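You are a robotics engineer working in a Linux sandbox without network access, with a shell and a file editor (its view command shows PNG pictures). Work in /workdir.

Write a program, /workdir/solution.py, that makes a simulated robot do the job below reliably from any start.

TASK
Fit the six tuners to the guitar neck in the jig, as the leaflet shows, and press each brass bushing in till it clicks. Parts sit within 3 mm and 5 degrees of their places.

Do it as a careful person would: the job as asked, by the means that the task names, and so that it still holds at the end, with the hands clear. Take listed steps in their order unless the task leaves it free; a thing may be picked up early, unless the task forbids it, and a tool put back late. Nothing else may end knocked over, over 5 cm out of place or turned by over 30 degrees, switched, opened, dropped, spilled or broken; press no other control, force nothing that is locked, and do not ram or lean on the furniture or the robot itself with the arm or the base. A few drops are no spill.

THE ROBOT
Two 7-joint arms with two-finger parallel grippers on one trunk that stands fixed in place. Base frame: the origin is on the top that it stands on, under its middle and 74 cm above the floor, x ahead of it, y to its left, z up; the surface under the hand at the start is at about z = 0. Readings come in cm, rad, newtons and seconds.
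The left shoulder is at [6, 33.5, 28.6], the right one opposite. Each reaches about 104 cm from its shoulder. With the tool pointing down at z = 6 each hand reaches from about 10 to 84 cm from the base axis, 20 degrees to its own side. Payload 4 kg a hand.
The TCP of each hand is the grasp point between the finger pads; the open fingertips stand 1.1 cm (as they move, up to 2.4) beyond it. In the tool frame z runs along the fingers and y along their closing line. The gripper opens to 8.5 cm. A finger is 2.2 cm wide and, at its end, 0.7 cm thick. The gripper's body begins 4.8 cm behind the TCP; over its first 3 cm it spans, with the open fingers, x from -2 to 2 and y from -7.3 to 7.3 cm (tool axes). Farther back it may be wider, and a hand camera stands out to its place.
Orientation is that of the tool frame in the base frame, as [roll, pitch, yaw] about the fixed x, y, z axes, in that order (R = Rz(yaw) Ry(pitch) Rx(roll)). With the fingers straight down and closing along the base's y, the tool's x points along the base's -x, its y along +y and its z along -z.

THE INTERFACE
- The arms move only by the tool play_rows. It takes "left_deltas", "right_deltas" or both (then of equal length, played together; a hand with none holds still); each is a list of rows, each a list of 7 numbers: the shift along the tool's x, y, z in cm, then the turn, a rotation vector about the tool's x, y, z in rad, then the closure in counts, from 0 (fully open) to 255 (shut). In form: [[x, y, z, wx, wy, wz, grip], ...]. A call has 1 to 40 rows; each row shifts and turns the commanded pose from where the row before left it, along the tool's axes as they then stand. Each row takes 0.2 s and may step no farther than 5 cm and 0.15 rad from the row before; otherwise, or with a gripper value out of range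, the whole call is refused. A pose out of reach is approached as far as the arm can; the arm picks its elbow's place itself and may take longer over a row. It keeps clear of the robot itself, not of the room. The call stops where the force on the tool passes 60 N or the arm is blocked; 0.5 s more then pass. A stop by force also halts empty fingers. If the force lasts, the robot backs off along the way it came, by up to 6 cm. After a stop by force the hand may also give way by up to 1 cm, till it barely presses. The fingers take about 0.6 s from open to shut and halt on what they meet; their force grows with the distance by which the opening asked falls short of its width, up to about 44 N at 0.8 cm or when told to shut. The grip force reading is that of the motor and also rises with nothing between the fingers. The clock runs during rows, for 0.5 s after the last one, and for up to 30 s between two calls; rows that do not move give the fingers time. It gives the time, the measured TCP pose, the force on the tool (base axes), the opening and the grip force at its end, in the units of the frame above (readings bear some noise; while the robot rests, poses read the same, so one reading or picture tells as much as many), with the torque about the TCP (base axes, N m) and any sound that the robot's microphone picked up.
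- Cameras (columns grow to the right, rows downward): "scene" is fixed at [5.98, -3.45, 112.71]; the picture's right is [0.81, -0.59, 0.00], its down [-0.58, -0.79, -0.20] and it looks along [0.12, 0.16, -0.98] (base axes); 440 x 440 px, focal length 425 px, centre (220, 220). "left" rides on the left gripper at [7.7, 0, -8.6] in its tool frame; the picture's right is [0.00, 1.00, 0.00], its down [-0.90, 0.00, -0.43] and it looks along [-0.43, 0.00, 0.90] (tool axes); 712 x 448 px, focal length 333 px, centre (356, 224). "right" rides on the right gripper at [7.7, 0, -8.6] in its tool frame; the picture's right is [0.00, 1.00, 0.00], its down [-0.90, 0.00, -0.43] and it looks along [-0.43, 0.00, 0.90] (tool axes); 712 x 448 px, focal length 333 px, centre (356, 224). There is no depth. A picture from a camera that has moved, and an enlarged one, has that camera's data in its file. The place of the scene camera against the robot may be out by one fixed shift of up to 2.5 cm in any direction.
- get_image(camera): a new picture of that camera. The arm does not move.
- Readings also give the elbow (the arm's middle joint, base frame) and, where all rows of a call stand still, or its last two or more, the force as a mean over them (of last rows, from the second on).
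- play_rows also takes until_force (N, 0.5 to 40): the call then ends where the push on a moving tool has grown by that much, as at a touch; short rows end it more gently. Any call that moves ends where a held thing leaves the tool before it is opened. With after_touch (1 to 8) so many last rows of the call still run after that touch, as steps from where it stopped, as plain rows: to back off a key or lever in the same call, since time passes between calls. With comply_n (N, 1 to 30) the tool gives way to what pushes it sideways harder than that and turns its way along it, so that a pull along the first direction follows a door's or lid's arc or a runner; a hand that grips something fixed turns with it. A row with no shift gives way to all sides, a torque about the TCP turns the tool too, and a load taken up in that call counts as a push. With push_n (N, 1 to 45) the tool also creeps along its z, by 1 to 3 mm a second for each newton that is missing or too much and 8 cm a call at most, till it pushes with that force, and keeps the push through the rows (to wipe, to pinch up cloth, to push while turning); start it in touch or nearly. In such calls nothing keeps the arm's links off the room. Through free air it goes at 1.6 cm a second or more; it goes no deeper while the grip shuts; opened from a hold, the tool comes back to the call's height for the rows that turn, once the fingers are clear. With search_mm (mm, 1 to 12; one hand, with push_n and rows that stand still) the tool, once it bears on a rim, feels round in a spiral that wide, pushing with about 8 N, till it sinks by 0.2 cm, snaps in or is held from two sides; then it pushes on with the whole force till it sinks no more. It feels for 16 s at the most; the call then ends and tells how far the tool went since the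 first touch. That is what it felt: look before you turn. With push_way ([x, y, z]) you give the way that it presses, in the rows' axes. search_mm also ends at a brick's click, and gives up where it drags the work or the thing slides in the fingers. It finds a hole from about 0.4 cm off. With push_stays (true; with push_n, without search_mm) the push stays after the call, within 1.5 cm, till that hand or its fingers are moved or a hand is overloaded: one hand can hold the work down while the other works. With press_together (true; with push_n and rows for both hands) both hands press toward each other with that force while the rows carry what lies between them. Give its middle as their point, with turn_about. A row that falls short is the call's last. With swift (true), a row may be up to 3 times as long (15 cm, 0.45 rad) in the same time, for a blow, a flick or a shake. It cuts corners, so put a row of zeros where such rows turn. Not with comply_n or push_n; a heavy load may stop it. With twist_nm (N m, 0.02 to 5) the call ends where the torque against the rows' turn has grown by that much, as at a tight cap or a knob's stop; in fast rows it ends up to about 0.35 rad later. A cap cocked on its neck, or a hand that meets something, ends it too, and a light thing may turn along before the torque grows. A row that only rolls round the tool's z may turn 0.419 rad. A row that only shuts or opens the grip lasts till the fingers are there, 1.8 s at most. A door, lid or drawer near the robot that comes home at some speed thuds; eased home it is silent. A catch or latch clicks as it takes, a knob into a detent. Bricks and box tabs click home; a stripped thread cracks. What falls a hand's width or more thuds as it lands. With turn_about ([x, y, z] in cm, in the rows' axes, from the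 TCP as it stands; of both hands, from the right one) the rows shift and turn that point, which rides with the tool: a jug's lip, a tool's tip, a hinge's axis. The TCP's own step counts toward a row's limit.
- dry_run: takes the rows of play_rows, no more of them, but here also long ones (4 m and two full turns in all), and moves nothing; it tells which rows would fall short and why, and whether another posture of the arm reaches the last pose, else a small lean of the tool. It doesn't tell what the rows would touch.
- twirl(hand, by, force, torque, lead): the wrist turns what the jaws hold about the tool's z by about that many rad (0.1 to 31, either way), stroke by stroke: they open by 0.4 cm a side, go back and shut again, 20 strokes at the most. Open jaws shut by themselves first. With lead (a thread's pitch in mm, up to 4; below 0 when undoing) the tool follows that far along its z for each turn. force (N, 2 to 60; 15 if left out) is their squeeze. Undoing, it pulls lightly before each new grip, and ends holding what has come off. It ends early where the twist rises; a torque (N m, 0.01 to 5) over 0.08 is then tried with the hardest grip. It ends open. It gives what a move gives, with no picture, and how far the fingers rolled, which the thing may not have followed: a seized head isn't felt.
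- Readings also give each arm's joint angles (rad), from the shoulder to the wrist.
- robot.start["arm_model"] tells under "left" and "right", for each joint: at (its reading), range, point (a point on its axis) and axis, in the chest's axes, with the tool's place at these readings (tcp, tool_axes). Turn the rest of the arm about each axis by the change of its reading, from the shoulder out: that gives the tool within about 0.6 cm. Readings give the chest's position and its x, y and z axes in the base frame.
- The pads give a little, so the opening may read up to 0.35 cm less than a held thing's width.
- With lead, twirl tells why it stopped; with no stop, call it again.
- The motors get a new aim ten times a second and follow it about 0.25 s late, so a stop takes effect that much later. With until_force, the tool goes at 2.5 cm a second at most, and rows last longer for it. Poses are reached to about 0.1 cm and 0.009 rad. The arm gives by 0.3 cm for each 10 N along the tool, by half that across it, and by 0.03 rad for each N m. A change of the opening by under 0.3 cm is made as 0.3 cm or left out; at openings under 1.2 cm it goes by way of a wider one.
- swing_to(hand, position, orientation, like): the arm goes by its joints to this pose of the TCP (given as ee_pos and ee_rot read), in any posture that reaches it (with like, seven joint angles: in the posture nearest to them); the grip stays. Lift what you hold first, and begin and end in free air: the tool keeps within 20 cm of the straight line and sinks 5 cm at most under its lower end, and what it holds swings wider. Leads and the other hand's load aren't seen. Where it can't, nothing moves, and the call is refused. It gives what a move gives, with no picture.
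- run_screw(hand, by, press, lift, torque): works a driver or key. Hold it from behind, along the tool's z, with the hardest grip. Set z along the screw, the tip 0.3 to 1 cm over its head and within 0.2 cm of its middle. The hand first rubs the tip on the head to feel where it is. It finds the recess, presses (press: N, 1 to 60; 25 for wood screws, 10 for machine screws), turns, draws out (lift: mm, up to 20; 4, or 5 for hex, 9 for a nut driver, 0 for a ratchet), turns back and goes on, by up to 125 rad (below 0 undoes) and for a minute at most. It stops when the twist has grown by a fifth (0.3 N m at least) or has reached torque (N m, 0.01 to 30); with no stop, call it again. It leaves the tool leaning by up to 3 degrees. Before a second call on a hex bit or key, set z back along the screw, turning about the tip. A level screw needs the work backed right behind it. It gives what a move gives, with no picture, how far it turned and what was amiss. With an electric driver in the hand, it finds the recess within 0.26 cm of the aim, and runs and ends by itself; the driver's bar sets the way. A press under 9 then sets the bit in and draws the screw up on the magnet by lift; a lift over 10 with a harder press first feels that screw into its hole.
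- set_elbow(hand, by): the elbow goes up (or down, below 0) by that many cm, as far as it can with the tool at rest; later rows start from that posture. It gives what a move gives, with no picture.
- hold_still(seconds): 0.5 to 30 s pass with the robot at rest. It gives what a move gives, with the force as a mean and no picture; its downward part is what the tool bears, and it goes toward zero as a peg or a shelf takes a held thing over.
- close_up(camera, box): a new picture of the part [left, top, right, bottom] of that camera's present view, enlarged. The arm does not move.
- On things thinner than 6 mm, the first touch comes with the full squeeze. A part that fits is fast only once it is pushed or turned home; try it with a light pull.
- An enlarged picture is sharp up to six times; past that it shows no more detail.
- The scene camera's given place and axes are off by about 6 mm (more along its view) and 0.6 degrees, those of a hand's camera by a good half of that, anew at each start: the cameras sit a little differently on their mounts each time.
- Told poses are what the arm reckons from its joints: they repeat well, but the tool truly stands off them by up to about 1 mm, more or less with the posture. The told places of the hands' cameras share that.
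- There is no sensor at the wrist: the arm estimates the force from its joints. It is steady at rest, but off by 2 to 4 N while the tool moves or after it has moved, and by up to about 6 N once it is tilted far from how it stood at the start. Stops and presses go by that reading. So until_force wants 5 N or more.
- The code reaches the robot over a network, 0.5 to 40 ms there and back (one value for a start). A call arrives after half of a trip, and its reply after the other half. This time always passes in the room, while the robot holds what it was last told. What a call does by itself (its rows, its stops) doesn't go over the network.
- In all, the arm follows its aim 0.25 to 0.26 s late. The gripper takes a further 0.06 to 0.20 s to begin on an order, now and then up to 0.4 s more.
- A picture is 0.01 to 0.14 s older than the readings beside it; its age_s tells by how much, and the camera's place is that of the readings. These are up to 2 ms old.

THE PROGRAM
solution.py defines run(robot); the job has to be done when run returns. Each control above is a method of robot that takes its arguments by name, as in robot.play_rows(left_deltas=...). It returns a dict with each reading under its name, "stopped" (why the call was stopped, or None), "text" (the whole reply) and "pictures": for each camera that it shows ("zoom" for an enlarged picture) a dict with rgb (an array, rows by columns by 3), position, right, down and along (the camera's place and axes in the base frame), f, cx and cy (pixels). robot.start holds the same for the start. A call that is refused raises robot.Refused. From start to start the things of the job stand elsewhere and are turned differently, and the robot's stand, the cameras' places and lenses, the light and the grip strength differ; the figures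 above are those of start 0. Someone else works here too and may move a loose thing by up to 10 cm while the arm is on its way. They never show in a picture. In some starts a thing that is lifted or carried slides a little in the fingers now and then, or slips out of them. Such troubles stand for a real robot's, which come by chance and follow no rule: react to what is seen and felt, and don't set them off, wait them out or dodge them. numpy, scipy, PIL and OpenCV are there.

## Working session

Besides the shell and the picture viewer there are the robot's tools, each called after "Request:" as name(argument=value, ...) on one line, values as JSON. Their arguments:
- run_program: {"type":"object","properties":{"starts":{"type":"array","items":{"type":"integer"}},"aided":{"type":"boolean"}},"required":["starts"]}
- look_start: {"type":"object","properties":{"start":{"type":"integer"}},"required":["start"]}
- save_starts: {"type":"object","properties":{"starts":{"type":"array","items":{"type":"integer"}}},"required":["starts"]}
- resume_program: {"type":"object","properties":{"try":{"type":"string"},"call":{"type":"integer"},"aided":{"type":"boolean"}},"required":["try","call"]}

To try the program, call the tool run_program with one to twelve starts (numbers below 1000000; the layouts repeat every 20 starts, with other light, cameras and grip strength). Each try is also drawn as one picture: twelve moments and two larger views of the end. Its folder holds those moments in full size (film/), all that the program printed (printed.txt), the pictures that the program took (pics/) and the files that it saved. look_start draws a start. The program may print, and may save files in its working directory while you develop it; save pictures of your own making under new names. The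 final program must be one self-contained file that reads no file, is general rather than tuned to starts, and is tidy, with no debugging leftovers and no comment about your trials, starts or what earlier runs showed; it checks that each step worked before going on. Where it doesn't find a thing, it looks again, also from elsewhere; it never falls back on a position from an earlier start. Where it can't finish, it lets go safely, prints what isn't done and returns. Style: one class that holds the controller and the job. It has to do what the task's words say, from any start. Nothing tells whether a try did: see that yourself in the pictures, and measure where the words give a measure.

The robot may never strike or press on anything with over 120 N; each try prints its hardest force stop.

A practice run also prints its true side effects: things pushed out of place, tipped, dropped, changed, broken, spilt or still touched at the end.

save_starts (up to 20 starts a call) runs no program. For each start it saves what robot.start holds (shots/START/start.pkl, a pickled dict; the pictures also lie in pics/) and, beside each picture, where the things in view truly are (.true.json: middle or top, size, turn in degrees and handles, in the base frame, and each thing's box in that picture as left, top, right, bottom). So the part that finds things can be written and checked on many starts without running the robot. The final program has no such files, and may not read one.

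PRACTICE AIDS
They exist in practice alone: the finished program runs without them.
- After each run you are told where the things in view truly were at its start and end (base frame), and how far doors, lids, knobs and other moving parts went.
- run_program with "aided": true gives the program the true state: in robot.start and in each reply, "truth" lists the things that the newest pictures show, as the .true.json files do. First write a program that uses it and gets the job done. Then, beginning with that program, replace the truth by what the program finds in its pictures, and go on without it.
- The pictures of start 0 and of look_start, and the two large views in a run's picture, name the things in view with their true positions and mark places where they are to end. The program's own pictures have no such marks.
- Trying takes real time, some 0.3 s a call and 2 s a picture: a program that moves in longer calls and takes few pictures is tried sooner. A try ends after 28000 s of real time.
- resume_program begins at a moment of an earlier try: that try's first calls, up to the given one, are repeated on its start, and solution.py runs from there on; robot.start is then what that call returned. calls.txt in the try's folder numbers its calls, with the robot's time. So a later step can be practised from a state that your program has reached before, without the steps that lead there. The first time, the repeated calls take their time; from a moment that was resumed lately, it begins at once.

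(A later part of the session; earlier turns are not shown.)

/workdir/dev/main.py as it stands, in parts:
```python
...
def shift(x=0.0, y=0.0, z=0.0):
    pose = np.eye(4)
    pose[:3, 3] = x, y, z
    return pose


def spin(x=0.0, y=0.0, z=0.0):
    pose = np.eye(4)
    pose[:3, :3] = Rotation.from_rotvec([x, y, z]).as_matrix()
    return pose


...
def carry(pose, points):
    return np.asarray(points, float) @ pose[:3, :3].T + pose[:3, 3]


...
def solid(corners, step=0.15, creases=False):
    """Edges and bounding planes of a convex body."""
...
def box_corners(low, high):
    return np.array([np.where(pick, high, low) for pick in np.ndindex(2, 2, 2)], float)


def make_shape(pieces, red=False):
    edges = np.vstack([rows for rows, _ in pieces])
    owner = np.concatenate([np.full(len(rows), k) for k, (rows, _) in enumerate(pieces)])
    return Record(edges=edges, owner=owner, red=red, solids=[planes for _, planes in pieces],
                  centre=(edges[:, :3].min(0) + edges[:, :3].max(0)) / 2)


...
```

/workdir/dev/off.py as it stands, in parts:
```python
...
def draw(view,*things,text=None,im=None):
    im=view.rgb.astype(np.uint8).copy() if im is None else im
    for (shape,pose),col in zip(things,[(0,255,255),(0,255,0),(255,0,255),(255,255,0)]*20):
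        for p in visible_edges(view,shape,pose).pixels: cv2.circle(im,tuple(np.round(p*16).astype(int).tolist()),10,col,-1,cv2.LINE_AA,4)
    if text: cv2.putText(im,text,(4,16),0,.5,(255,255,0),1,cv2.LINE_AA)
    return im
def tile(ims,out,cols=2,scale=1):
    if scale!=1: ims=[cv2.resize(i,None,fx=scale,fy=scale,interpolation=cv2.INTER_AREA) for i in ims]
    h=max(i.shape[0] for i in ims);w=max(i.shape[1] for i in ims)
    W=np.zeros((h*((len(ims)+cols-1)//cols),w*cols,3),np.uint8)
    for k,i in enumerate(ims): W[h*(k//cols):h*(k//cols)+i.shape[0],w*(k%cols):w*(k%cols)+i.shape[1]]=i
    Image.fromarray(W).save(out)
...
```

```bash
cd /workdir; cat dev/parts/60_handle.py dev/parts/65_neck.py; cat dev/dbg.py dev/off.py dev/w_survey.py
```

```text
    # ------------------------------------------------------------ handling

    def plan_move(self, part, targets):
        """Choose the hand, grip and postures that take the part to one of the targets."""
        blocks = self.room_blocks(without=part)
        others = {hand: self.robot_blocks(hand, self.parking(OTHER[hand])) for hand in HANDS}
        known = {}

        def remembered(function):
            def wrapper(tool, *arguments):
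                key = (function, (tool.round(3) + 0.0).tobytes(), *arguments)
                if key not in known:
                    known[key] = function(tool, *arguments)
                return known[key]
            return wrapper

        @remembered
        def room(tool, opening):
            balls = hand_balls(opening)
            points = np.array([carry(step, balls[:, :3]) for step in (tool, shift(z=2) @ tool, tool @ shift(z=-2.5))])
            return (gaps(points, balls[:, 3], blocks) - np.clip(-0.15 * balls[:, 2], 0, 0.5)).min()

        @remembered
        def posture(tool, hand, taking):
            start = tool @ shift(z=-HOVER) if taking else shift(z=HOVER) @ tool
            return self.best_posture(hand, [start, tool], hand_balls(2.0), blocks + others[hand])

        best = None
        for grip in grips_for(part):
            if best and grip.cost + 0.3 > best.cost:
                break
            takes = [(pose, grip.width + play) for play in (1.6, 0.7) for pose in grip.poses
                     if room(part.pose @ pose, grip.width + play) > 0.06]
            for target, extra in targets:
                pose, opening = next((take for take in takes if room(target @ take[0], grip.width + 0.6) > 0.04), (None, 0))
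                for hand in HANDS if opening else ():
                    start = posture(part.pose @ pose, hand, True)
                    end = start and posture(target @ pose, hand, False)
                    if end:
                        cost = (grip.cost + extra + start[0] + end[0] + 0.15 * np.abs(end[1] - start[1]).max()
                                + 0.1 * takes.index(next(take for take in takes if take[0] is pose)))
                        if not best or cost < best.cost:
                            best = Record(cost=cost, hand=hand, grip=pose, width=grip.width, opening=opening,
                                          target=target, start=start[1], end=end[1])
        return best

    def outline(self, part):
        return carry(part.pose, part.kind.shape.edges[::7, :3])

    def take(self, part, plan):
        """Look at the part from close by, grip it and lift it."""
        hand, shape = plan.hand, part.kind.shape
        self.park(OTHER[hand])
        self.set_opening(hand, plan.opening)
        self.travel(hand, plan.start)
        view = self.look(hand, self.outline(part), 1.5)
        turns = [part.pose @ spin(z=turn) for turn in ((0, -0.15, 0.15) if part.kind is TUNER else (0,))]
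        part.pose, support = locate(view, shape, turns, 1.2, (1, 0.1, 0.03, 0.3))
        self.note("hover", view, (shape, part.pose), support=support)
        if support < 0.45:
            part.pose = None
            raise Setback(f"the {part.kind.name} is not where it was")
        self.glide(hand, part.pose @ plan.grip @ shift(z=-2.5))
        self.rest(hand, 1)
        view = self.look(hand, self.outline(part), 0.8)
        part.pose, support = fit([view], shape, part.pose, (0.5, 0.1, 0.03, 0.3), 0.2)
        self.note("near", view, (shape, part.pose), support=support)
        stopped = self.glide(hand, part.pose @ plan.grip, 1.0, until_force=8)
        if stopped:
            self.glide(hand, self.tool(hand) @ shift(z=-3))
            raise Setback(f"the fingers met something: {stopped}")
        self.set_opening(hand, 0)
        print("grip", self.opening(hand), self.reading[hand + "_finger_force"], ps(inverse(part.pose @ plan.grip) @ self.tool(hand)))
        if not plan.width - 0.4 < self.opening(hand) < plan.width + 0.2:
            self.let_go(hand, plan.opening)
            raise Setback(f"the grip on the {part.kind.name} failed")
        part.hand, part.in_hand, self.held = hand, inverse(self.tool(hand)) @ part.pose, part
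        self.glide(hand, shift(z=4) @ self.aimed[hand])

    def let_go(self, hand, opening, rise=HOVER):
        if self.held is not None and self.held.hand == hand:
            self.held.pose, self.held = self.tool(hand) @ self.held.in_hand, None
        self.set_opening(hand, opening)
        self.glide(hand, shift(z=rise) @ self.aimed[hand])

    def see_held(self, view):
        """Refine how the part sits in the fingers; return its pose."""
        part = self.held
        tool = self.tool(part.hand)
        pose, support = fit([view], part.kind.shape, tool @ part.in_hand, (0.2, 0.05, 0.01, 0.1), 0.2)
        print("  held", ps(inverse(tool @ part.in_hand) @ pose), round(support, 2))
        part.in_hand = inverse(tool) @ pose
        return pose

    def seat_tuner(self, part, seat):
        plan = self.plan_move(part, [(self.jig @ seat, 0)])
        print("plan", plan.hand, round(plan.cost, 2), ps(plan.grip @ spin(y=np.pi)), plan.start.round(2), plan.end.round(2))
        hand = plan.hand
        self.take(part, plan)
        self.travel(hand, plan.end)
        for attempt in range(2):
            view = self.look(hand, np.vstack([carry(self.jig, NEST_CORNERS), carry(self.jig @ seat, [(-4.2, 0, 0), (-4.2, 0, 2)])]), 0.3)
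            pose = self.see_held(view)
            others = [(TUNER.shape, other.pose) for other in self.parts if other.kind is TUNER and other is not part and other.pose is not None]
            jig, support = fit([covered_by(view, (TUNER.shape, pose), *others)], NEST_SHAPE, self.jig, (0.3, 0.3, 0.01, 0.02), 0.3)
            self.note("over", view, (TUNER.shape, pose), (NEST_SHAPE, jig), support=support)
            off = inverse(jig @ seat) @ pose
            print("  off", ps(off))
            if attempt:
                break
            self.glide(hand, shift(z=1.0) @ jig @ seat @ inverse(part.in_hand), 1.5)
            self.rest(hand, 1)
        for probe in PROBES:
            self.glide(hand, shift(z=0.8) @ jig @ seat @ shift(*0.05 * np.array(probe)) @ inverse(part.in_hand))
            stopped = self.glide(hand, shift(z=-1.3) @ self.aimed[hand], 0.15, until_force=6)
            off = inverse(jig @ seat) @ self.tool(hand) @ part.in_hand
            print("  down", probe, bool(stopped), ps(off))
            if off[2, 3] < 0.15:
                break
        self.let_go(hand, 1.5, 4.5)
        self.rest(hand, 1)
        view = self.look(hand, np.vstack([carry(self.jig, NEST_CORNERS), carry(self.jig @ seat, [(-4.2, 0, 0), (-4.2, 0, 2)])]), 0.3)
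        jig, support = fit([covered_by(view, (TUNER.shape, part.pose), *others)], NEST_SHAPE, jig, (0.3, 0.3, 0.01, 0.02), 0.3)
        pose, support = fit([view], TUNER.shape, jig @ seat, (0.3, 0.03, 0.1, 0.2), 0.2)
        self.note("final", view, (TUNER.shape, pose), (NEST_SHAPE, jig), support=support)
        print("  final", ps(inverse(jig @ seat) @ pose))
        part.pose = self.jig @ seat

    def seat_neck(self, neck):
        holder = max(HANDS, key=lambda hand: np.linalg.norm(self.arms[hand].joints[1] - self.jig[:3, 3]))
        watcher = OTHER[holder]
        self.park(watcher)
        self.set_opening(holder, 6.8)
        blocks = self.room_blocks(without=neck) + self.robot_blocks(holder)
        options = []
        for yaw in (0, np.pi):
            grip = shift(NECK_BALANCE, 0, 0.9 + fingertip(4.7)) @ pointing_down(yaw)
            start = self.best_posture(holder, [shift(z=HOVER) @ neck.pose @ grip, neck.pose @ grip], hand_balls(6.8), blocks)
            end = self.best_posture(holder, [shift(z=8) @ self.jig @ grip, shift(z=NECK_SEAT) @ self.jig @ grip], hand_balls(6.8), blocks)
            if start and end:
                options.append((start[0] + end[0] + 0.3 * np.abs(start[1] - end[1]).max(), grip, start[1], end[1]))
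        _, grip, start, end = min(options, key=lambda option: option[0])
        self.travel(holder, start)
        view = self.look(holder)
        neck.pose, support = fit([view], NECK.shape, neck.pose, (0.5, 0.1, 0.002, 0.02), 0.5)
        self.note("neck", view, (NECK.shape, neck.pose), support=support)
        self.glide(holder, neck.pose @ grip @ shift(z=-3))
        print(self.glide(holder, neck.pose @ grip, 1.0, until_force=8))
        self.set_opening(holder, 0)
        self.rest(holder, 3)
        print("grip", self.opening(holder), self.reading[holder + "_contact_force"], self.reading[holder + "_torque"])
        neck.hand, neck.in_hand, self.held = holder, inverse(self.tool(holder)) @ neck.pose, neck
        self.glide(holder, shift(z=8) @ self.aimed[holder], 1.0)
        self.rest(holder, 3)
        print("lifted", self.opening(holder), self.reading[holder + "_contact_force"], self.reading[holder + "_torque"], ps(self.tool(holder)))
        self.look_from(watcher, carry(self.jig, (0, 0, 7)), 25, yaws=(0, np.pi))
        wide, close = self.look(watcher), self.look(watcher, carry(self.jig, NEST_CORNERS), 1.5)
        tuners = [(TUNER.shape, part.pose) for part in self.parts if part.kind is TUNER]
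        nest, support = fit([covered_by(close, *tuners)], NEST_SHAPE, self.jig, (0.3, 0.3, 0.003, 0.02), 0.3)
        board, support2 = fit([wide], JIG_SHAPE, nest, (0.3, 0.1, 0.002, 0.02), 0.3)
        self.note("jig", wide, (NEST_SHAPE, nest), (JIG_SHAPE, board), support=support2)
        posts = [fit([close], TUNER.shape, nest @ inverse(self.jig) @ pose, (0.1, 0.02, 0.01, 0.03), 0.15) for _, pose in tuners]
        self.note("posts", close, *[(TUNER.shape, pose) for pose, _ in posts], support=min(s for _, s in posts))
        jig = shift(*nest[:3, 3]) @ spin(z=heading(board))
        self.travel(holder, end)
        for height in (6.8, 6.8, 5.2, 4.0, None):
            wide = self.look(watcher)
            close = self.look(watcher, carry(self.tool(holder) @ neck.in_hand, HEAD_SHAPE.edges[:, :3]), 1.5)
            pose, support = fit([wide, close], NECK.shape, self.tool(holder) @ neck.in_hand, (0.3, 0.2, 0.03, 0.02), 0.6)
            self.note("wide", wide, (NECK.shape, inverse(jig) @ jig @ pose), support=support)
            self.note("close", close, (NECK.shape, pose), support=support)
            print("  held", ps(inverse(self.tool(holder) @ neck.in_hand) @ pose), "head", ps(inverse(jig) @ pose), "heel", carry(inverse(jig) @ pose, (-53.6, 0, 0)))
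            if height is None:
                break
            if height > 6:
                neck.in_hand = inverse(self.tool(holder)) @ pose
            print(self.glide(holder, shift(z=height) @ jig @ inverse(neck.in_hand), 0.5))
            self.rest(holder, 3)
            print(self.reading[holder + "_contact_force"], self.reading[holder + "_torque"])
        print(self.glide(holder, shift(z=-1.6) @ self.aimed[holder], 0.15, until_force=8), ps(inverse(jig) @ self.tool(holder) @ neck.in_hand))
        self.let_go(holder, 6.5)
        wide = self.look(watcher)
        close = self.look(watcher, carry(neck.pose, HEAD_SHAPE.edges[:, :3]), 1.5)
        pose, support = fit([wide, close], NECK.shape, jig @ shift(z=NECK_SEAT), (0.3, 0.3, 0.03, 0.02), 0.4)
        self.note("close", close, (NECK.shape, pose), support=support)
        print("final head", ps(inverse(jig) @ pose), "heel", carry(inverse(jig) @ pose, (-53.6, 0, 0)))
        neck.pose = self.jig @ shift(z=NECK_SEAT)

import sys,pickle,time,json,glob
sys.path.insert(0,'/workdir/dev')
import main
from main import *
np.set_printoptions(precision=3,suppress=True,linewidth=170)
def ps(T): return '%s y%.1f t%.1f'%(T[:3,3].round(2),np.degrees(heading(T)),np.degrees(tilt(T)))
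main.ps=ps
class Dbg(TunerFitter):
    n=0
    def note(self,tag,v,*things,support=0):
        im=v.rgb.astype(np.uint8).copy()
        for (shape,pose),col in zip(things,[(0,255,255),(0,255,0),(255,0,255),(255,255,0)]*20):
            for p in visible_edges(v,shape,pose).pixels: cv2.circle(im,tuple(np.round(p*16).astype(int).tolist()),10,col,-1,cv2.LINE_AA,4)
        cv2.putText(im,'%d %s %.2f'%(self.n,tag,support),(4,16),0,.55,(255,255,0),1,cv2.LINE_AA)
        cv2.imwrite('o%03d.jpg'%self.n,im[...,::-1],[1,92]); w=dict(vars(v)); w['rgb']=v.rgb.astype(np.uint8); del w['tone']
        pickle.dump((w,[p for _,p in things],tag),open('o%03d.pk'%self.n,'wb'))
        print(' ',self.n,tag,' | '.join(ps(p) for _,p in things),round(support,2)); self.n+=1
    def save_state(self,name):
        d={k:v for k,v in vars(self).items() if k not in('robot','reading')}
        pickle.dump(d,open(name+'.state','wb')); print('state',name,'t',self.reading['t'])
    @classmethod
    def load(cls,robot,f):
        j=cls.__new__(cls); vars(j).update(pickle.load(open(f,'rb'))); j.robot=robot
        for p in j.parts: p.kind={k.name:k for k in (TUNER,BUSHING,NECK)}[p.kind.name]
        j.reading=robot.start
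        if 'left_ee_pos' not in j.reading: j.command('hold_still',seconds=.5)
        return j
"""offline helpers"""
import sys,json,pickle,glob,os
sys.path.insert(0,'/workdir/dev')
import numpy as np, cv2
from PIL import Image
np.set_printoptions(precision=3,suppress=True,linewidth=170)
ns={}
for f in sorted(glob.glob('/workdir/dev/parts/[123]*.py')):
    if 'class' not in os.path.basename(f): exec(compile(open(f).read(),f,'exec'),globals())
def tool_of(pic):
    T=shift(*pic['position']); T[:3,:3]=Rotation.from_matrix(np.column_stack([pic[k] for k in ('right','down','along')])).as_matrix()
    M=shift(*CAMERA_IN_TOOL)@spin(y=-CAMERA_PITCH)@spin(z=np.pi/2)
    return T@inverse(M)
def vpk(f,mount=np.zeros(6),opening=8.52):
    pic=pickle.load(open(f,'rb'))[0]; return make_view(pic,mount,tool_of(pic),opening)
def rawpic(f):
    f=f.rsplit('.',1)[0]; pic={k:(np.array(v) if isinstance(v,list) else v) for k,v in json.load(open(f+'.json')).items()}; pic['rgb']=np.array(Image.open(f+'.png').convert('RGB')); return pic
def vpng(f,mount=np.zeros(6),opening=8.52):
    pic=rawpic(f); return make_view(pic,mount,tool_of(pic),opening)
def draw(view,*things,text=None,im=None):
    im=view.rgb.astype(np.uint8).copy() if im is None else im
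    for (shape,pose),col in zip(things,[(0,255,255),(0,255,0),(255,0,255),(255,255,0)]*20):
        for p in visible_edges(view,shape,pose).pixels: cv2.circle(im,tuple(np.round(p*16).astype(int).tolist()),10,col,-1,cv2.LINE_AA,4)
    if text: cv2.putText(im,text,(4,16),0,.5,(255,255,0),1,cv2.LINE_AA)
    return im
def tile(ims,out,cols=2,scale=1):
    if scale!=1: ims=[cv2.resize(i,None,fx=scale,fy=scale,interpolation=cv2.INTER_AREA) for i in ims]
    h=max(i.shape[0] for i in ims);w=max(i.shape[1] for i in ims)
    W=np.zeros((h*((len(ims)+cols-1)//cols),w*cols,3),np.uint8)
    for k,i in enumerate(ims): W[h*(k//cols):h*(k//cols)+i.shape[0],w*(k%cols):w*(k%cols)+i.shape[1]]=i
    Image.fromarray(W).save(out)
def ps(T): return '%s yaw %.2f tilt %.2f'%(T[:3,3].round(3),np.degrees(heading(T)),np.degrees(tilt(T)))
def opk(f):
    w,poses,tag=pickle.load(open(f,'rb')); v=Record(**w); v.rgb=v.rgb.astype(np.float32); v.tone=np.log(v.rgb+20); return v,poses
def gam(v,g=.55): return (255*(v.rgb/255)**g).astype(np.uint8)
import sys
sys.path.insert(0,'/workdir/dev')
from dbg import *
def dump(v):
    w=dict(vars(v)); w['rgb']=v.rgb.astype(np.uint8); del w['tone']; return w
def run(robot):
    j=Dbg(robot)
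    j.find_jig()
    B=j.bench()
    j.furniture=[block(B,(18,-150,0),(60,150,27)),block(B,(40,-150,0),(60,150,200)),block(np.eye(4),(-200,-200,0),(200,200,6))]
    out=[]; seen=[]
    for hand,ys in (('left',32),('right',-10)):
        j.calibrate(hand); B=j.bench()
        for k,(x,y,sl,yaws) in enumerate(((-14,ys,0,(0,np.pi,.3,-.3,2.8,-2.8)),(16,ys,-.35,(np.pi,2.85,-2.85)))):
            try:
                v=j.look_from(hand,carry(B,(x,y,0)),55,sl,yaws)
            except Setback as e: print('view',hand,k,e); continue
            truth=robot.get_image(camera=hand).get('truth')
            things=truth['things'] if isinstance(truth,dict) else truth
            zooms=[]
            for t in things:
                c=np.array(t['centre'])
                if t['name'] in('tuner','brass bushing') and in_sight(v,c[None],25)[0] and not any(np.linalg.norm(c-s)<1 for s in seen):
                    seen.append(c); zooms.append((t,dump(j.look(hand,c[None],3.5))))
            out.append(dict(hand=hand,k=k,view=dump(v),things=things,zooms=zooms,posture=j.posture(hand),other=j.posture(OTHER[hand])))
    pickle.dump((out,j.jig,j.mount,j.arms),open('survey.pk','wb'))
    print(len(seen),'parts',ps(j.jig))
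```

```bash
cd /workdir; cat > dev/sv.py <<'E'
from off import *
def vv(w):
    v=Record(**w); v.rgb=v.rgb.astype(np.float32); v.tone=np.log(v.rgb+20); return v
def load(s):
    f=sorted(glob.glob('/workdir/runs/*_start%d/survey.pk'%s))[-1]
    out,jig,mount,arms=pickle.load(open(f,'rb'))
    for o in out:
        o['view']=vv(o['view']); o['zooms']=[(t,vv(w)) for t,w in o['zooms']]
    return out,jig,mount,arms
STARTS=[0,1,2,3,4,5,6,7,8,9,10,11,12,16]
E
cd dev; python -c "
from sv import *
out,jig,mount,arms=load(0)
for t in out[1]['things']: print(t)
tile([o['view'].rgb.astype(np.uint8) for s in (0,) for o in load(s)[0]],'/tmp/a.png',2)
tile([o['view'].rgb.astype(np.uint8) for s in (3,) for o in load(s)[0]],'/tmp/b.png',2)
"
```

```text
{'name': 'fretted guitar neck', 'centre': [44.2, -10.2, 1.4], 'size': [65.6, 7.4, 2.8], 'yaw': -92.0, 'tilt': 0, 'foot_top_z': [0.0, 2.9]}
{'name': 'tuner', 'centre': [47.7, 37.3, 1.9], 'size': [1.9, 5.1, 3.8], 'yaw': -159.0, 'tilt': 0, 'foot_top_z': [0.0, 3.8]}
{'name': 'tuner', 'centre': [26.2, 37.3, 1.9], 'size': [1.9, 5.1, 3.8], 'yaw': 131.0, 'tilt': 0, 'foot_top_z': [0.0, 3.8]}
{'name': 'tuner', 'centre': [38.1, 39.3, 1.9], 'size': [1.9, 5.1, 3.8], 'yaw': 45.0, 'tilt': 0, 'foot_top_z': [0.0, 3.8]}
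{'name': 'tuner', 'centre': [58.3, 26.9, 1.9], 'size': [1.9, 5.1, 3.8], 'yaw': -90.0, 'tilt': 0, 'foot_top_z': [0.0, 3.8]}
{'name': 'tuner', 'centre': [38.9, 31.6, 1.9], 'size': [1.9, 5.1, 3.8], 'yaw': 60.0, 'tilt': 0, 'foot_top_z': [0.0, 3.8]}
{'name': 'tuner', 'centre': [42.8, 51.0, 1.9], 'size': [1.9, 5.1, 3.8], 'yaw': 9.0, 'tilt': 0, 'foot_top_z': [0.0, 3.8]}
{'name': 'brass bushing', 'centre': [53.4, 22.9, 0.6], 'size': [1.5, 1.5, 1.1], 'yaw': 84.0, 'tilt': 0, 'foot_top_z': [0.0, 1.1]}
{'name': 'brass bushing', 'centre': [22.3, -19.9, 0.6], 'size': [1.5, 1.5, 1.1], 'yaw': 104.0, 'tilt': 0, 'foot_top_z': [0.0, 1.1]}
{'name': 'brass bushing', 'centre': [26.1, -20.3, 0.6], 'size': [1.5, 1.5, 1.1], 'yaw': 69.0, 'tilt': 0, 'foot_top_z': [0.0, 1.1]}
{'name': 'brass bushing', 'centre': [26.0, -12.1, 0.7], 'size': [1.5, 1.5, 1.1], 'yaw': 88.0, 'tilt': 90, 'foot_top_z': [-0.3, 1.7]}
{'name': 'brass bushing', 'centre': [14.2, 1.5, 0.6], 'size': [1.5, 1.5, 1.1], 'yaw': -88.0, 'tilt': 0, 'foot_top_z': [0.0, 1.1]}
```

View /tmp/a.png

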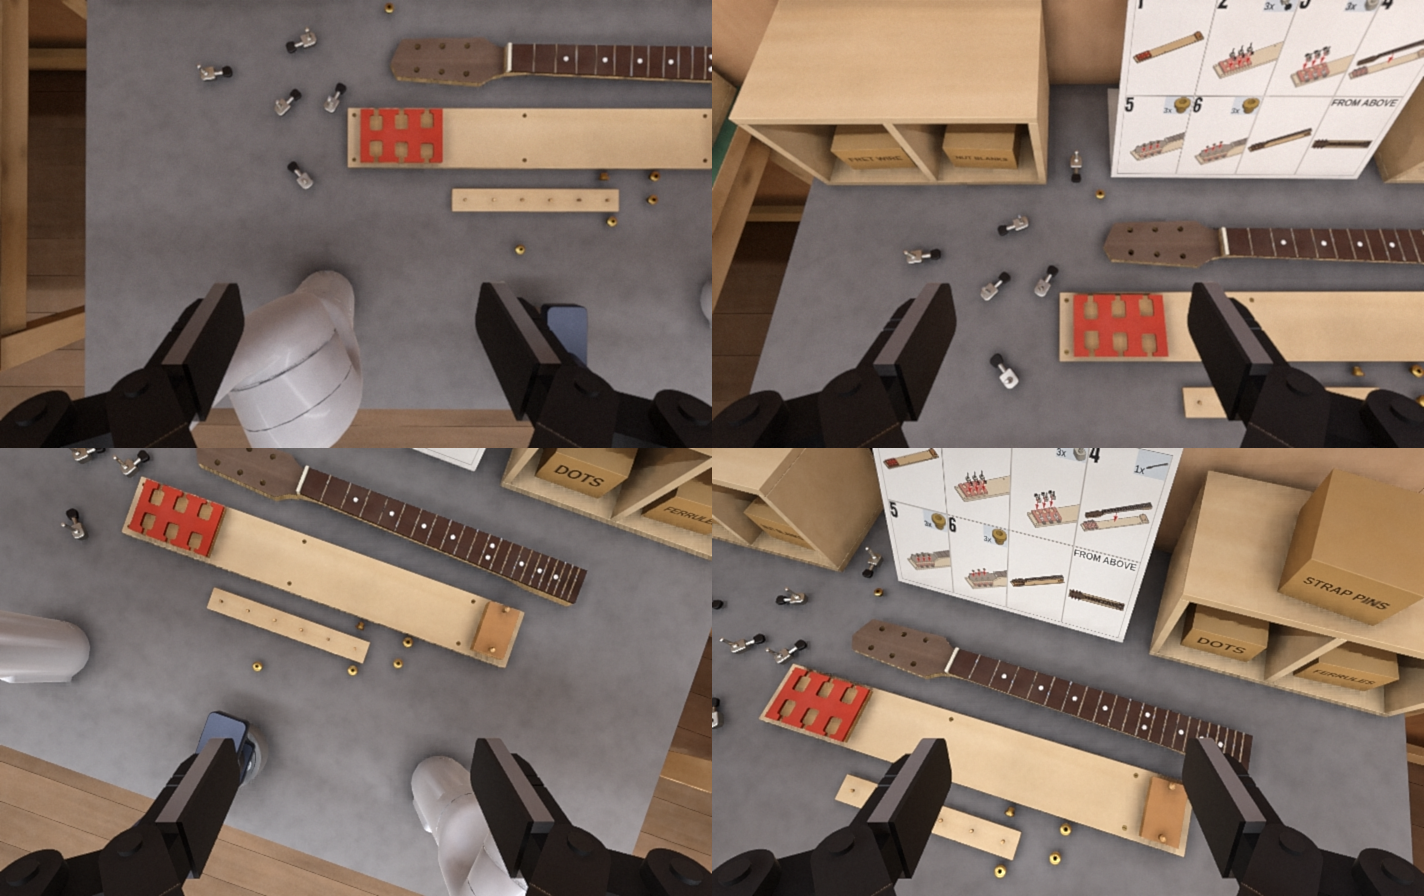

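View /tmp/b.png

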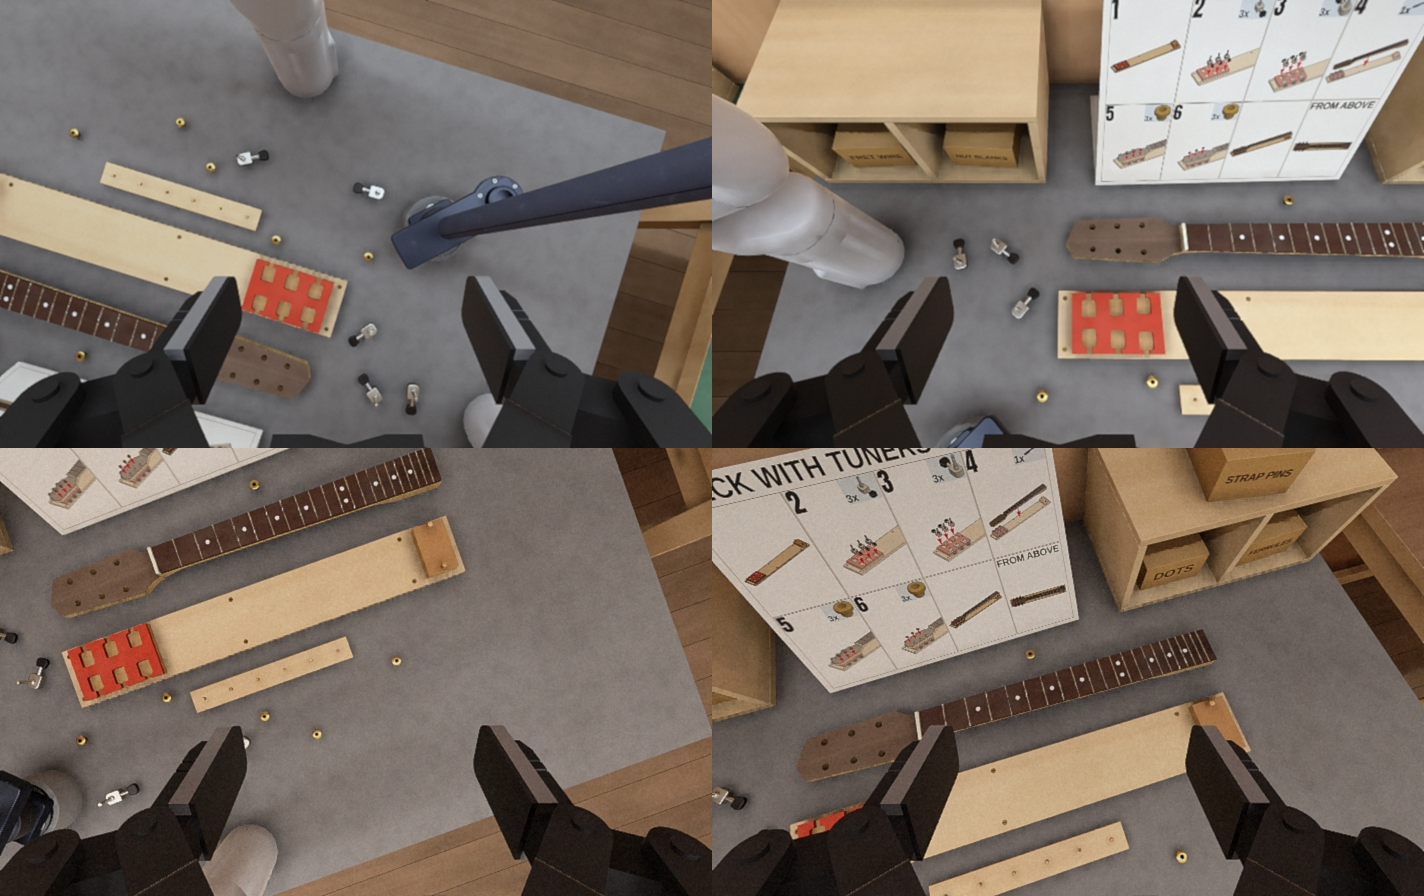

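```bash
cd /workdir/dev; python -c "
from sv import *
tile([load(s)[0][1]['view'].rgb.astype(np.uint8) for s in (1,2,4,5,6,7,8,9,10,11,12,16)],'/tmp/a.png',3,.66)
tile([load(s)[0][-1]['view'].rgb.astype(np.uint8) for s in (1,2,4,5,6,7,8,9,10,11,12,16)],'/tmp/b.png',3,.66)
"
```

```text
(no output)
```

View /tmp/a.png

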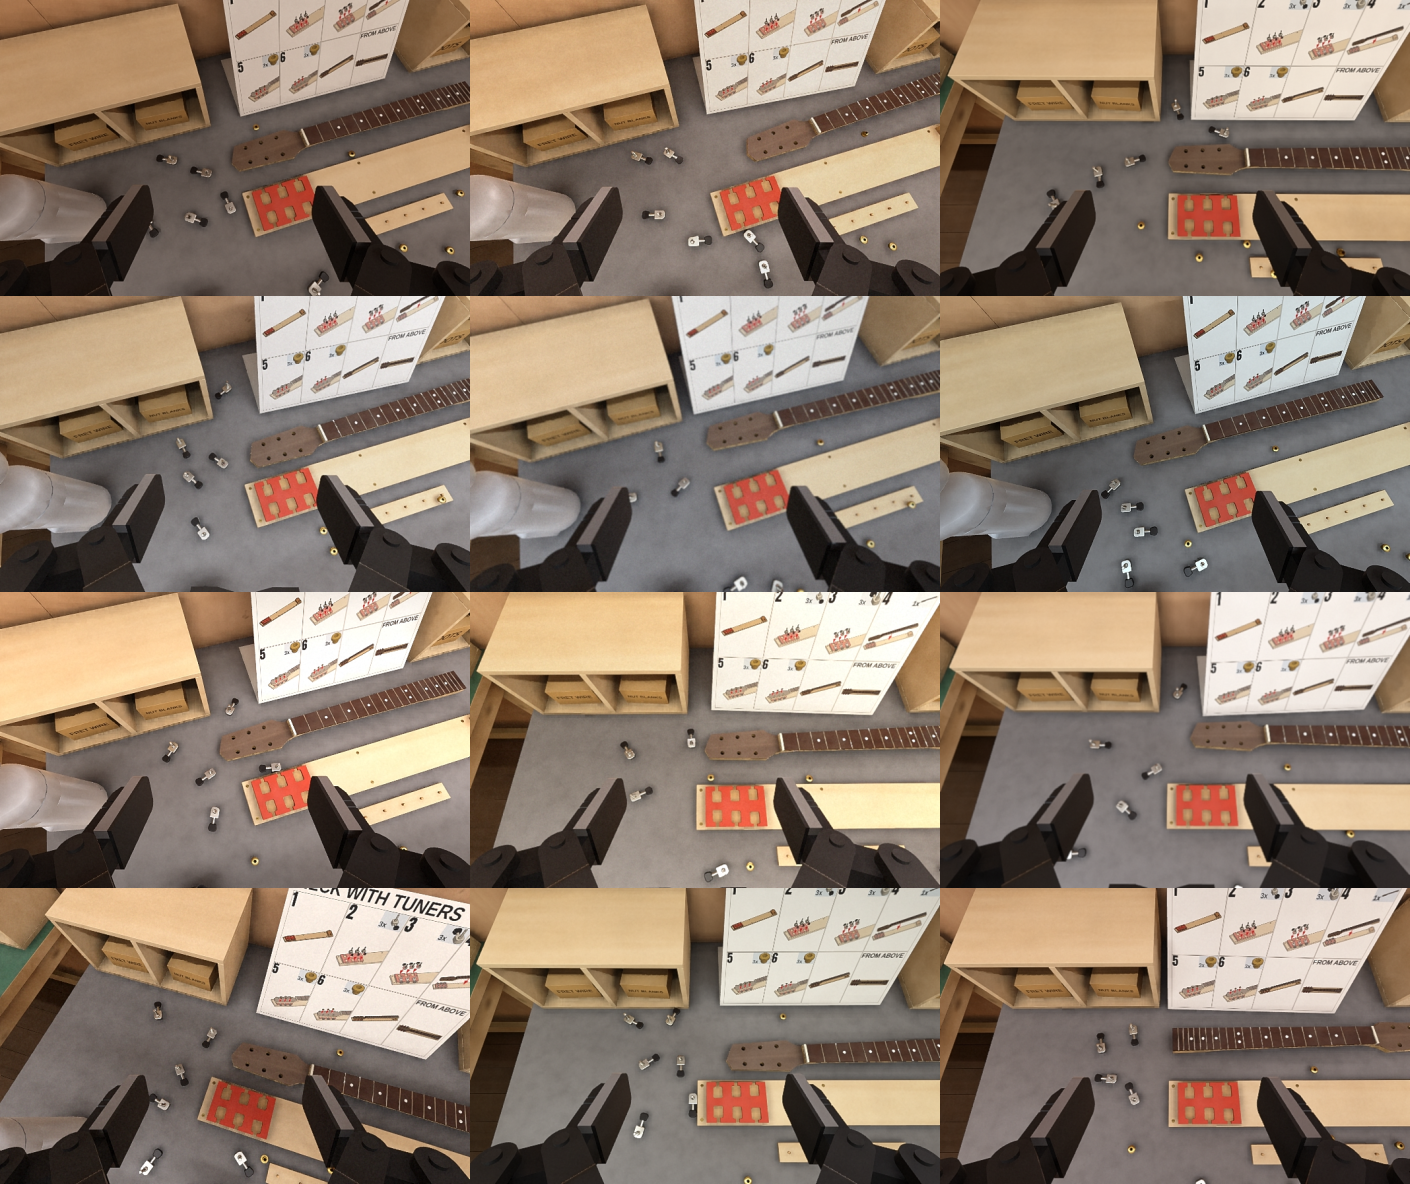

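View /tmp/b.png

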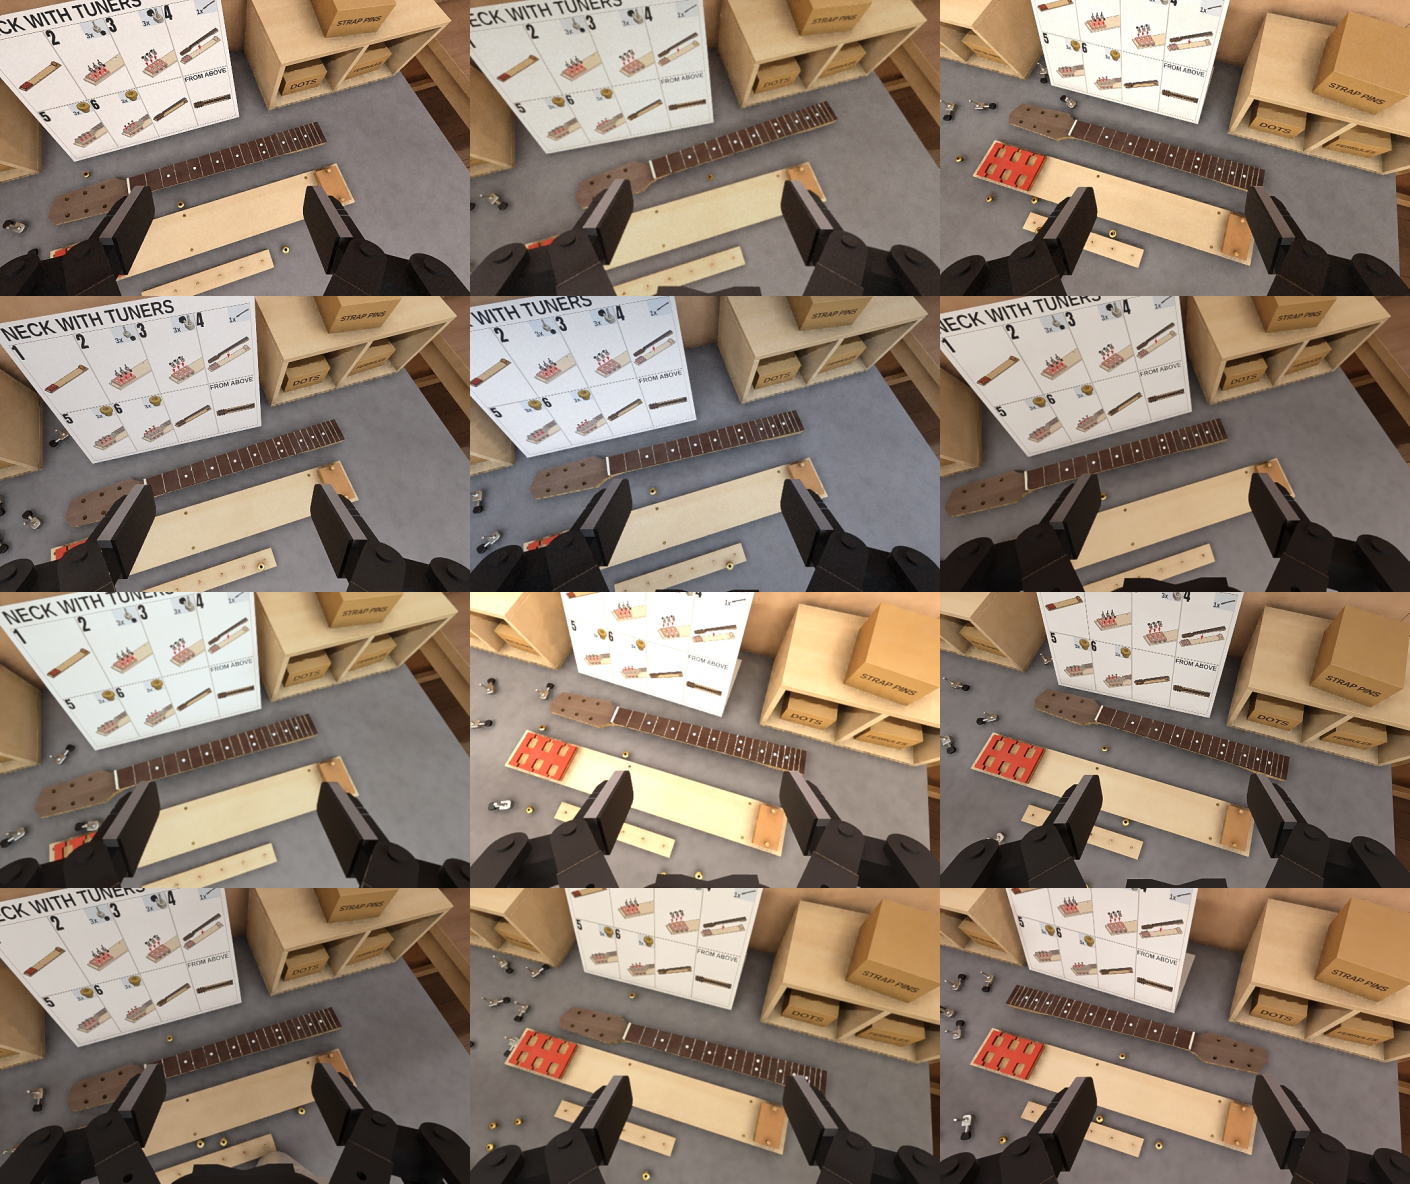

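```bash
cd /workdir/dev; python - <<'E'
from off import *
names=set()
for s in range(20):
    T={}
    for f in glob.glob('/workdir/shots/%d/pics/*.true.json'%s)+glob.glob('/workdir/shots/%d/*.true.json'%s):
        d=json.load(open(f)); d=d['things'] if isinstance(d,dict) else d
        for t in d: T.setdefault(t['name'],{})[tuple(t['centre'])]=t
    names|=set(T)
    print(s,{k:[(c[:2],t['yaw']) for c,t in v.items()] for k,v in T.items() if k not in('tuner','brass bushing')})
print(names)
E
```

```text
0 {'fretted guitar neck': [((44.2, -10.2), -92.0)], 'fret wire carton': [((65.2, 60.0), -88.0)], 'nut blanks carton': [((65.2, 42.0), -93.0)], 'leaflet': [((66.2, -0.3), -91.0)]}
1 {'fretted guitar neck': [((55.4, -12.7), -45.0)], 'leaflet': [((65.5, 6.0), -45.0)], 'nut blanks carton': [((37.6, 33.4), -48.0)]}
2 {'fretted guitar neck': [((64.0, -20.3), -42.0)], 'leaflet': [((65.3, 5.2), -49.0)]}
3 {'fretted guitar neck': [((52.7, -10.2), -45.0)], 'leaflet': [((62.0, 9.2), -43.0)]}
4 {'fretted guitar neck': [((45.2, -3.1), -90.0)], 'strap pins carton': [((65.2, -43.0), -98.0)], 'leaflet': [((65.6, 3.0), -90.0)], 'dots carton': [((65.2, -36.0), -90.0)], 'nut blanks carton': [((65.2, 42.0), -93.0)]}
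5 {'fretted guitar neck': [((56.5, -16.2), -44.0)], 'leaflet': [((65.9, 0.3), -48.0)], 'nut blanks carton': [((37.6, 33.4), -48.0)]}
6 {'fretted guitar neck': [((58.3, -12.3), -47.0)], 'leaflet': [((62.2, 8.7), -48.0)]}
7 {'fretted guitar neck': [((50.9, -4.1), -46.0)], 'leaflet': [((66.9, 3.3), -45.0)], 'nut blanks carton': [((37.6, 33.4), -48.0)]}
8 {'fretted guitar neck': [((54.0, -10.1), -45.0)], 'leaflet': [((68.3, 1.7), -46.0)], 'nut blanks carton': [((37.6, 33.4), -48.0)]}
9 {'fretted guitar neck': [((52.3, -0.2), -88.0)], 'leaflet': [((70.3, 9.3), -92.0)], 'strap pins carton': [((70.2, -38.0), -98.0)], 'dots carton': [((70.2, -31.0), -90.0)]}
10 {'fretted guitar neck': [((53.6, -3.8), -91.0)], 'leaflet': [((70.1, 5.1), -87.0)], 'nut blanks carton': [((70.2, 47.0), -93.0)], 'strap pins carton': [((70.2, -38.0), -98.0)], 'dots carton': [((70.2, -31.0), -90.0)]}
11 {'fretted guitar neck': [((34.1, -26.1), -90.0)], 'strap pins carton': [((55.2, -63.0), -98.0)], 'dots carton': [((55.2, -56.0), -90.0)], 'leaflet': [((55.6, -17.0), -90.0)]}
12 {'fretted guitar neck': [((48.4, -5.0), -88.0)], 'nut blanks carton': [((70.2, 47.0), -93.0)], 'leaflet': [((71.2, 7.9), -90.0)], 'fret wire carton': [((70.2, 65.0), -88.0)]}
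13 {'fretted guitar neck': [((53.3, -7.8), -46.0)], 'leaflet': [((60.4, 8.1), -46.0)]}
14 {'fretted guitar neck': [((51.6, -7.1), -94.0)], 'leaflet': [((70.3, 2.8), -93.0)], 'nut blanks carton': [((70.2, 47.0), -93.0)], 'fret wire carton': [((70.2, 65.0), -88.0)]}
15 {'fretted guitar neck': [((45.1, -15.1), -95.0)], 'leaflet': [((65.0, 8.3), -92.0)], 'strap pins carton': [((65.2, -43.0), -98.0)], 'dots carton': [((65.2, -36.0), -90.0)], 'nut blanks carton': [((65.2, 42.0), -93.0)]}
16 {'fretted guitar neck': [((52.0, 0.9), 91.0)], 'nut blanks carton': [((70.2, 47.0), -93.0)], 'leaflet': [((69.1, 13.5), -92.0)], 'strap pins carton': [((70.2, -38.0), -98.0)]}
17 {'fretted guitar neck': [((50.3, -36.3), -90.0)], 'strap pins carton': [((70.2, -78.0), -98.0)], 'dots carton': [((70.2, -71.0), -90.0)], 'nut blanks carton': [((70.2, 7.0), -93.0)], 'leaflet': [((71.3, -32.3), -90.0)]}
18 {'fretted guitar neck': [((43.2, -13.0), -91.0)], 'nut blanks carton': [((65.2, 42.0), -93.0)], 'leaflet': [((65.6, 3.0), -90.0)], 'fret wire carton': [((65.2, 60.0), -88.0)]}
19 {'fretted guitar neck': [((55.5, -14.7), -44.0)], 'leaflet': [((65.5, 6.0), -45.0)]}
{'tuner', 'leaflet', 'nut blanks carton', 'strap pins carton', 'fretted guitar neck', 'dots carton', 'brass bushing', 'fret wire carton'}
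```

```bash
cd /workdir/dev; cat > t5.py <<'E'
from sv import *
def bench(jig):
    across = jig[:2, 1] * np.sign(jig[:2, 1] @ jig[:2, 3])
    return shift(*carry(jig, (-25, 0, 0))) @ spin(z=np.arctan2(across[1], across[0]))
if __name__=='__main__':
    ims=[]
    for s in (0,3):
        out,jig,mount,arms=load(s); B=bench(jig)
        L=make_shape([solid(box_corners((0,0,0),(19.5,37.8,16.8)),1.0,True)])
        R=make_shape([solid(box_corners((0,-37.8,0),(19.5,0,16.8)),1.0,True)])
        C=make_shape([solid(box_corners((-7,-7,0),(7,7,7.5)),1.0,True)])
        S=make_shape([solid(box_corners((-1.8,-13.5,0),(1.8,13.5,.8)),.5,True)])
        F=make_shape([solid(carry(spin(y=.52),box_corners((0,-21,0),(.3,21,30.5))),1.0)])
        t=[t for o in out for t in o['things'] if t['name']=='leaflet'][0]; print(t,[t for o in out for t in o['things'] if 'strap' in t['name']][:1])
        P=shift(*t['centre'][:2])@spin(z=np.radians(t['yaw']+90))@shift(-9.65)
        for o in (out[1],out[3]):
            ims.append(draw(o['view'],(L,B@shift(24.35,36.07)),(R,B@shift(24.35,-22.3)),(S,B@shift(-10.2,-1)),(F,P)))
    tile(ims,'/tmp/a.png',2)
E
python t5.py
```

```text
Traceback (most recent call last):
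  File "/workdir/dev/t5.py", line 14, in <module>
    t=[t for o in out for t in o['things'] if t['name']=='leaflet'][0]; print(t,[t for o in out for t in o['things'] if 'strap' in t['name']][:1])
      ~~~~~~~~~~~~~~~~~~~~~~~~~~~~~~~~~~~~~~~~~~~~~~~~~~~~~~~~~~~~~^^^
IndexError: list index out of range
```

View /tmp/a.png

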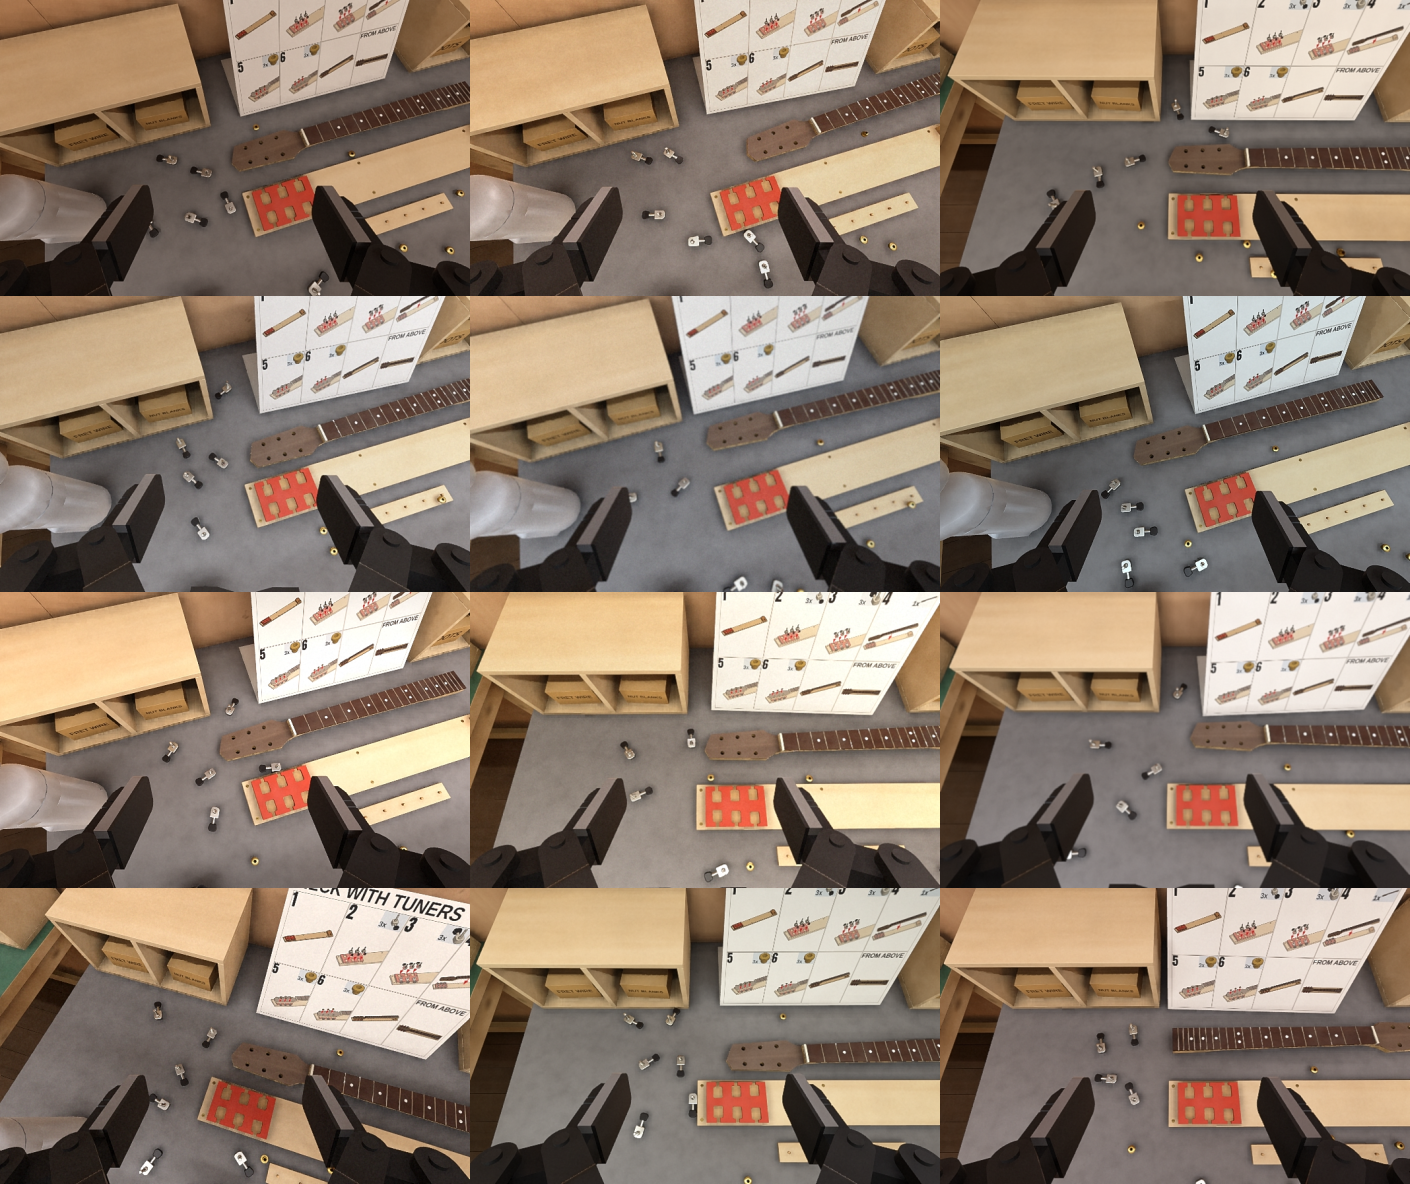

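```bash
cd /workdir/dev; cat >> sv.py <<'E'
def truths(s):
    T={}
    for f in glob.glob('/workdir/shots/%d/pics/*.true.json'%s)+glob.glob('/workdir/shots/%d/*.true.json'%s):
        d=json.load(open(f)); d=d['things'] if isinstance(d,dict) else d
        for t in d: T.setdefault(t['name'],{})[tuple(t['centre'])]=t
    return {k:list(v.values()) for k,v in T.items()}
def bench(jig):
    across = jig[:2, 1] * np.sign(jig[:2, 1] @ jig[:2, 3])
    return shift(*carry(jig, (-25, 0, 0))) @ spin(z=np.arctan2(across[1], across[0]))
E
sed -i "s/t=\[t for o in out for t in o\['things'\] if t\['name'\]=='leaflet'\]\[0\];.*/t=truths(s)['leaflet'][0]; print(t,truths(4)['strap pins carton'])/" t5.py; python t5.py
```

```text
{'name': 'leaflet', 'centre': [66.2, -0.3, 13.3], 'size': [42.0, 19.3, 26.5], 'yaw': -91.0, 'tilt': 0, 'foot_top_z': [0.0, 26.5], 'box': [0, 180, 72, 336]} [{'name': 'strap pins carton', 'centre': [65.2, -43.0, 21.0], 'size': [11.0, 14.0, 6.0], 'yaw': -98.0, 'tilt': 0, 'foot_top_z': [18.0, 24.0]}]
{'name': 'leaflet', 'centre': [62.0, 9.2, 13.3], 'size': [42.0, 19.3, 26.5], 'yaw': -43.0, 'tilt': 0, 'foot_top_z': [0.0, 26.5], 'box': [256, 86, 701, 444]} [{'name': 'strap pins carton', 'centre': [65.2, -43.0, 21.0], 'size': [11.0, 14.0, 6.0], 'yaw': -98.0, 'tilt': 0, 'foot_top_z': [18.0, 24.0]}]
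```

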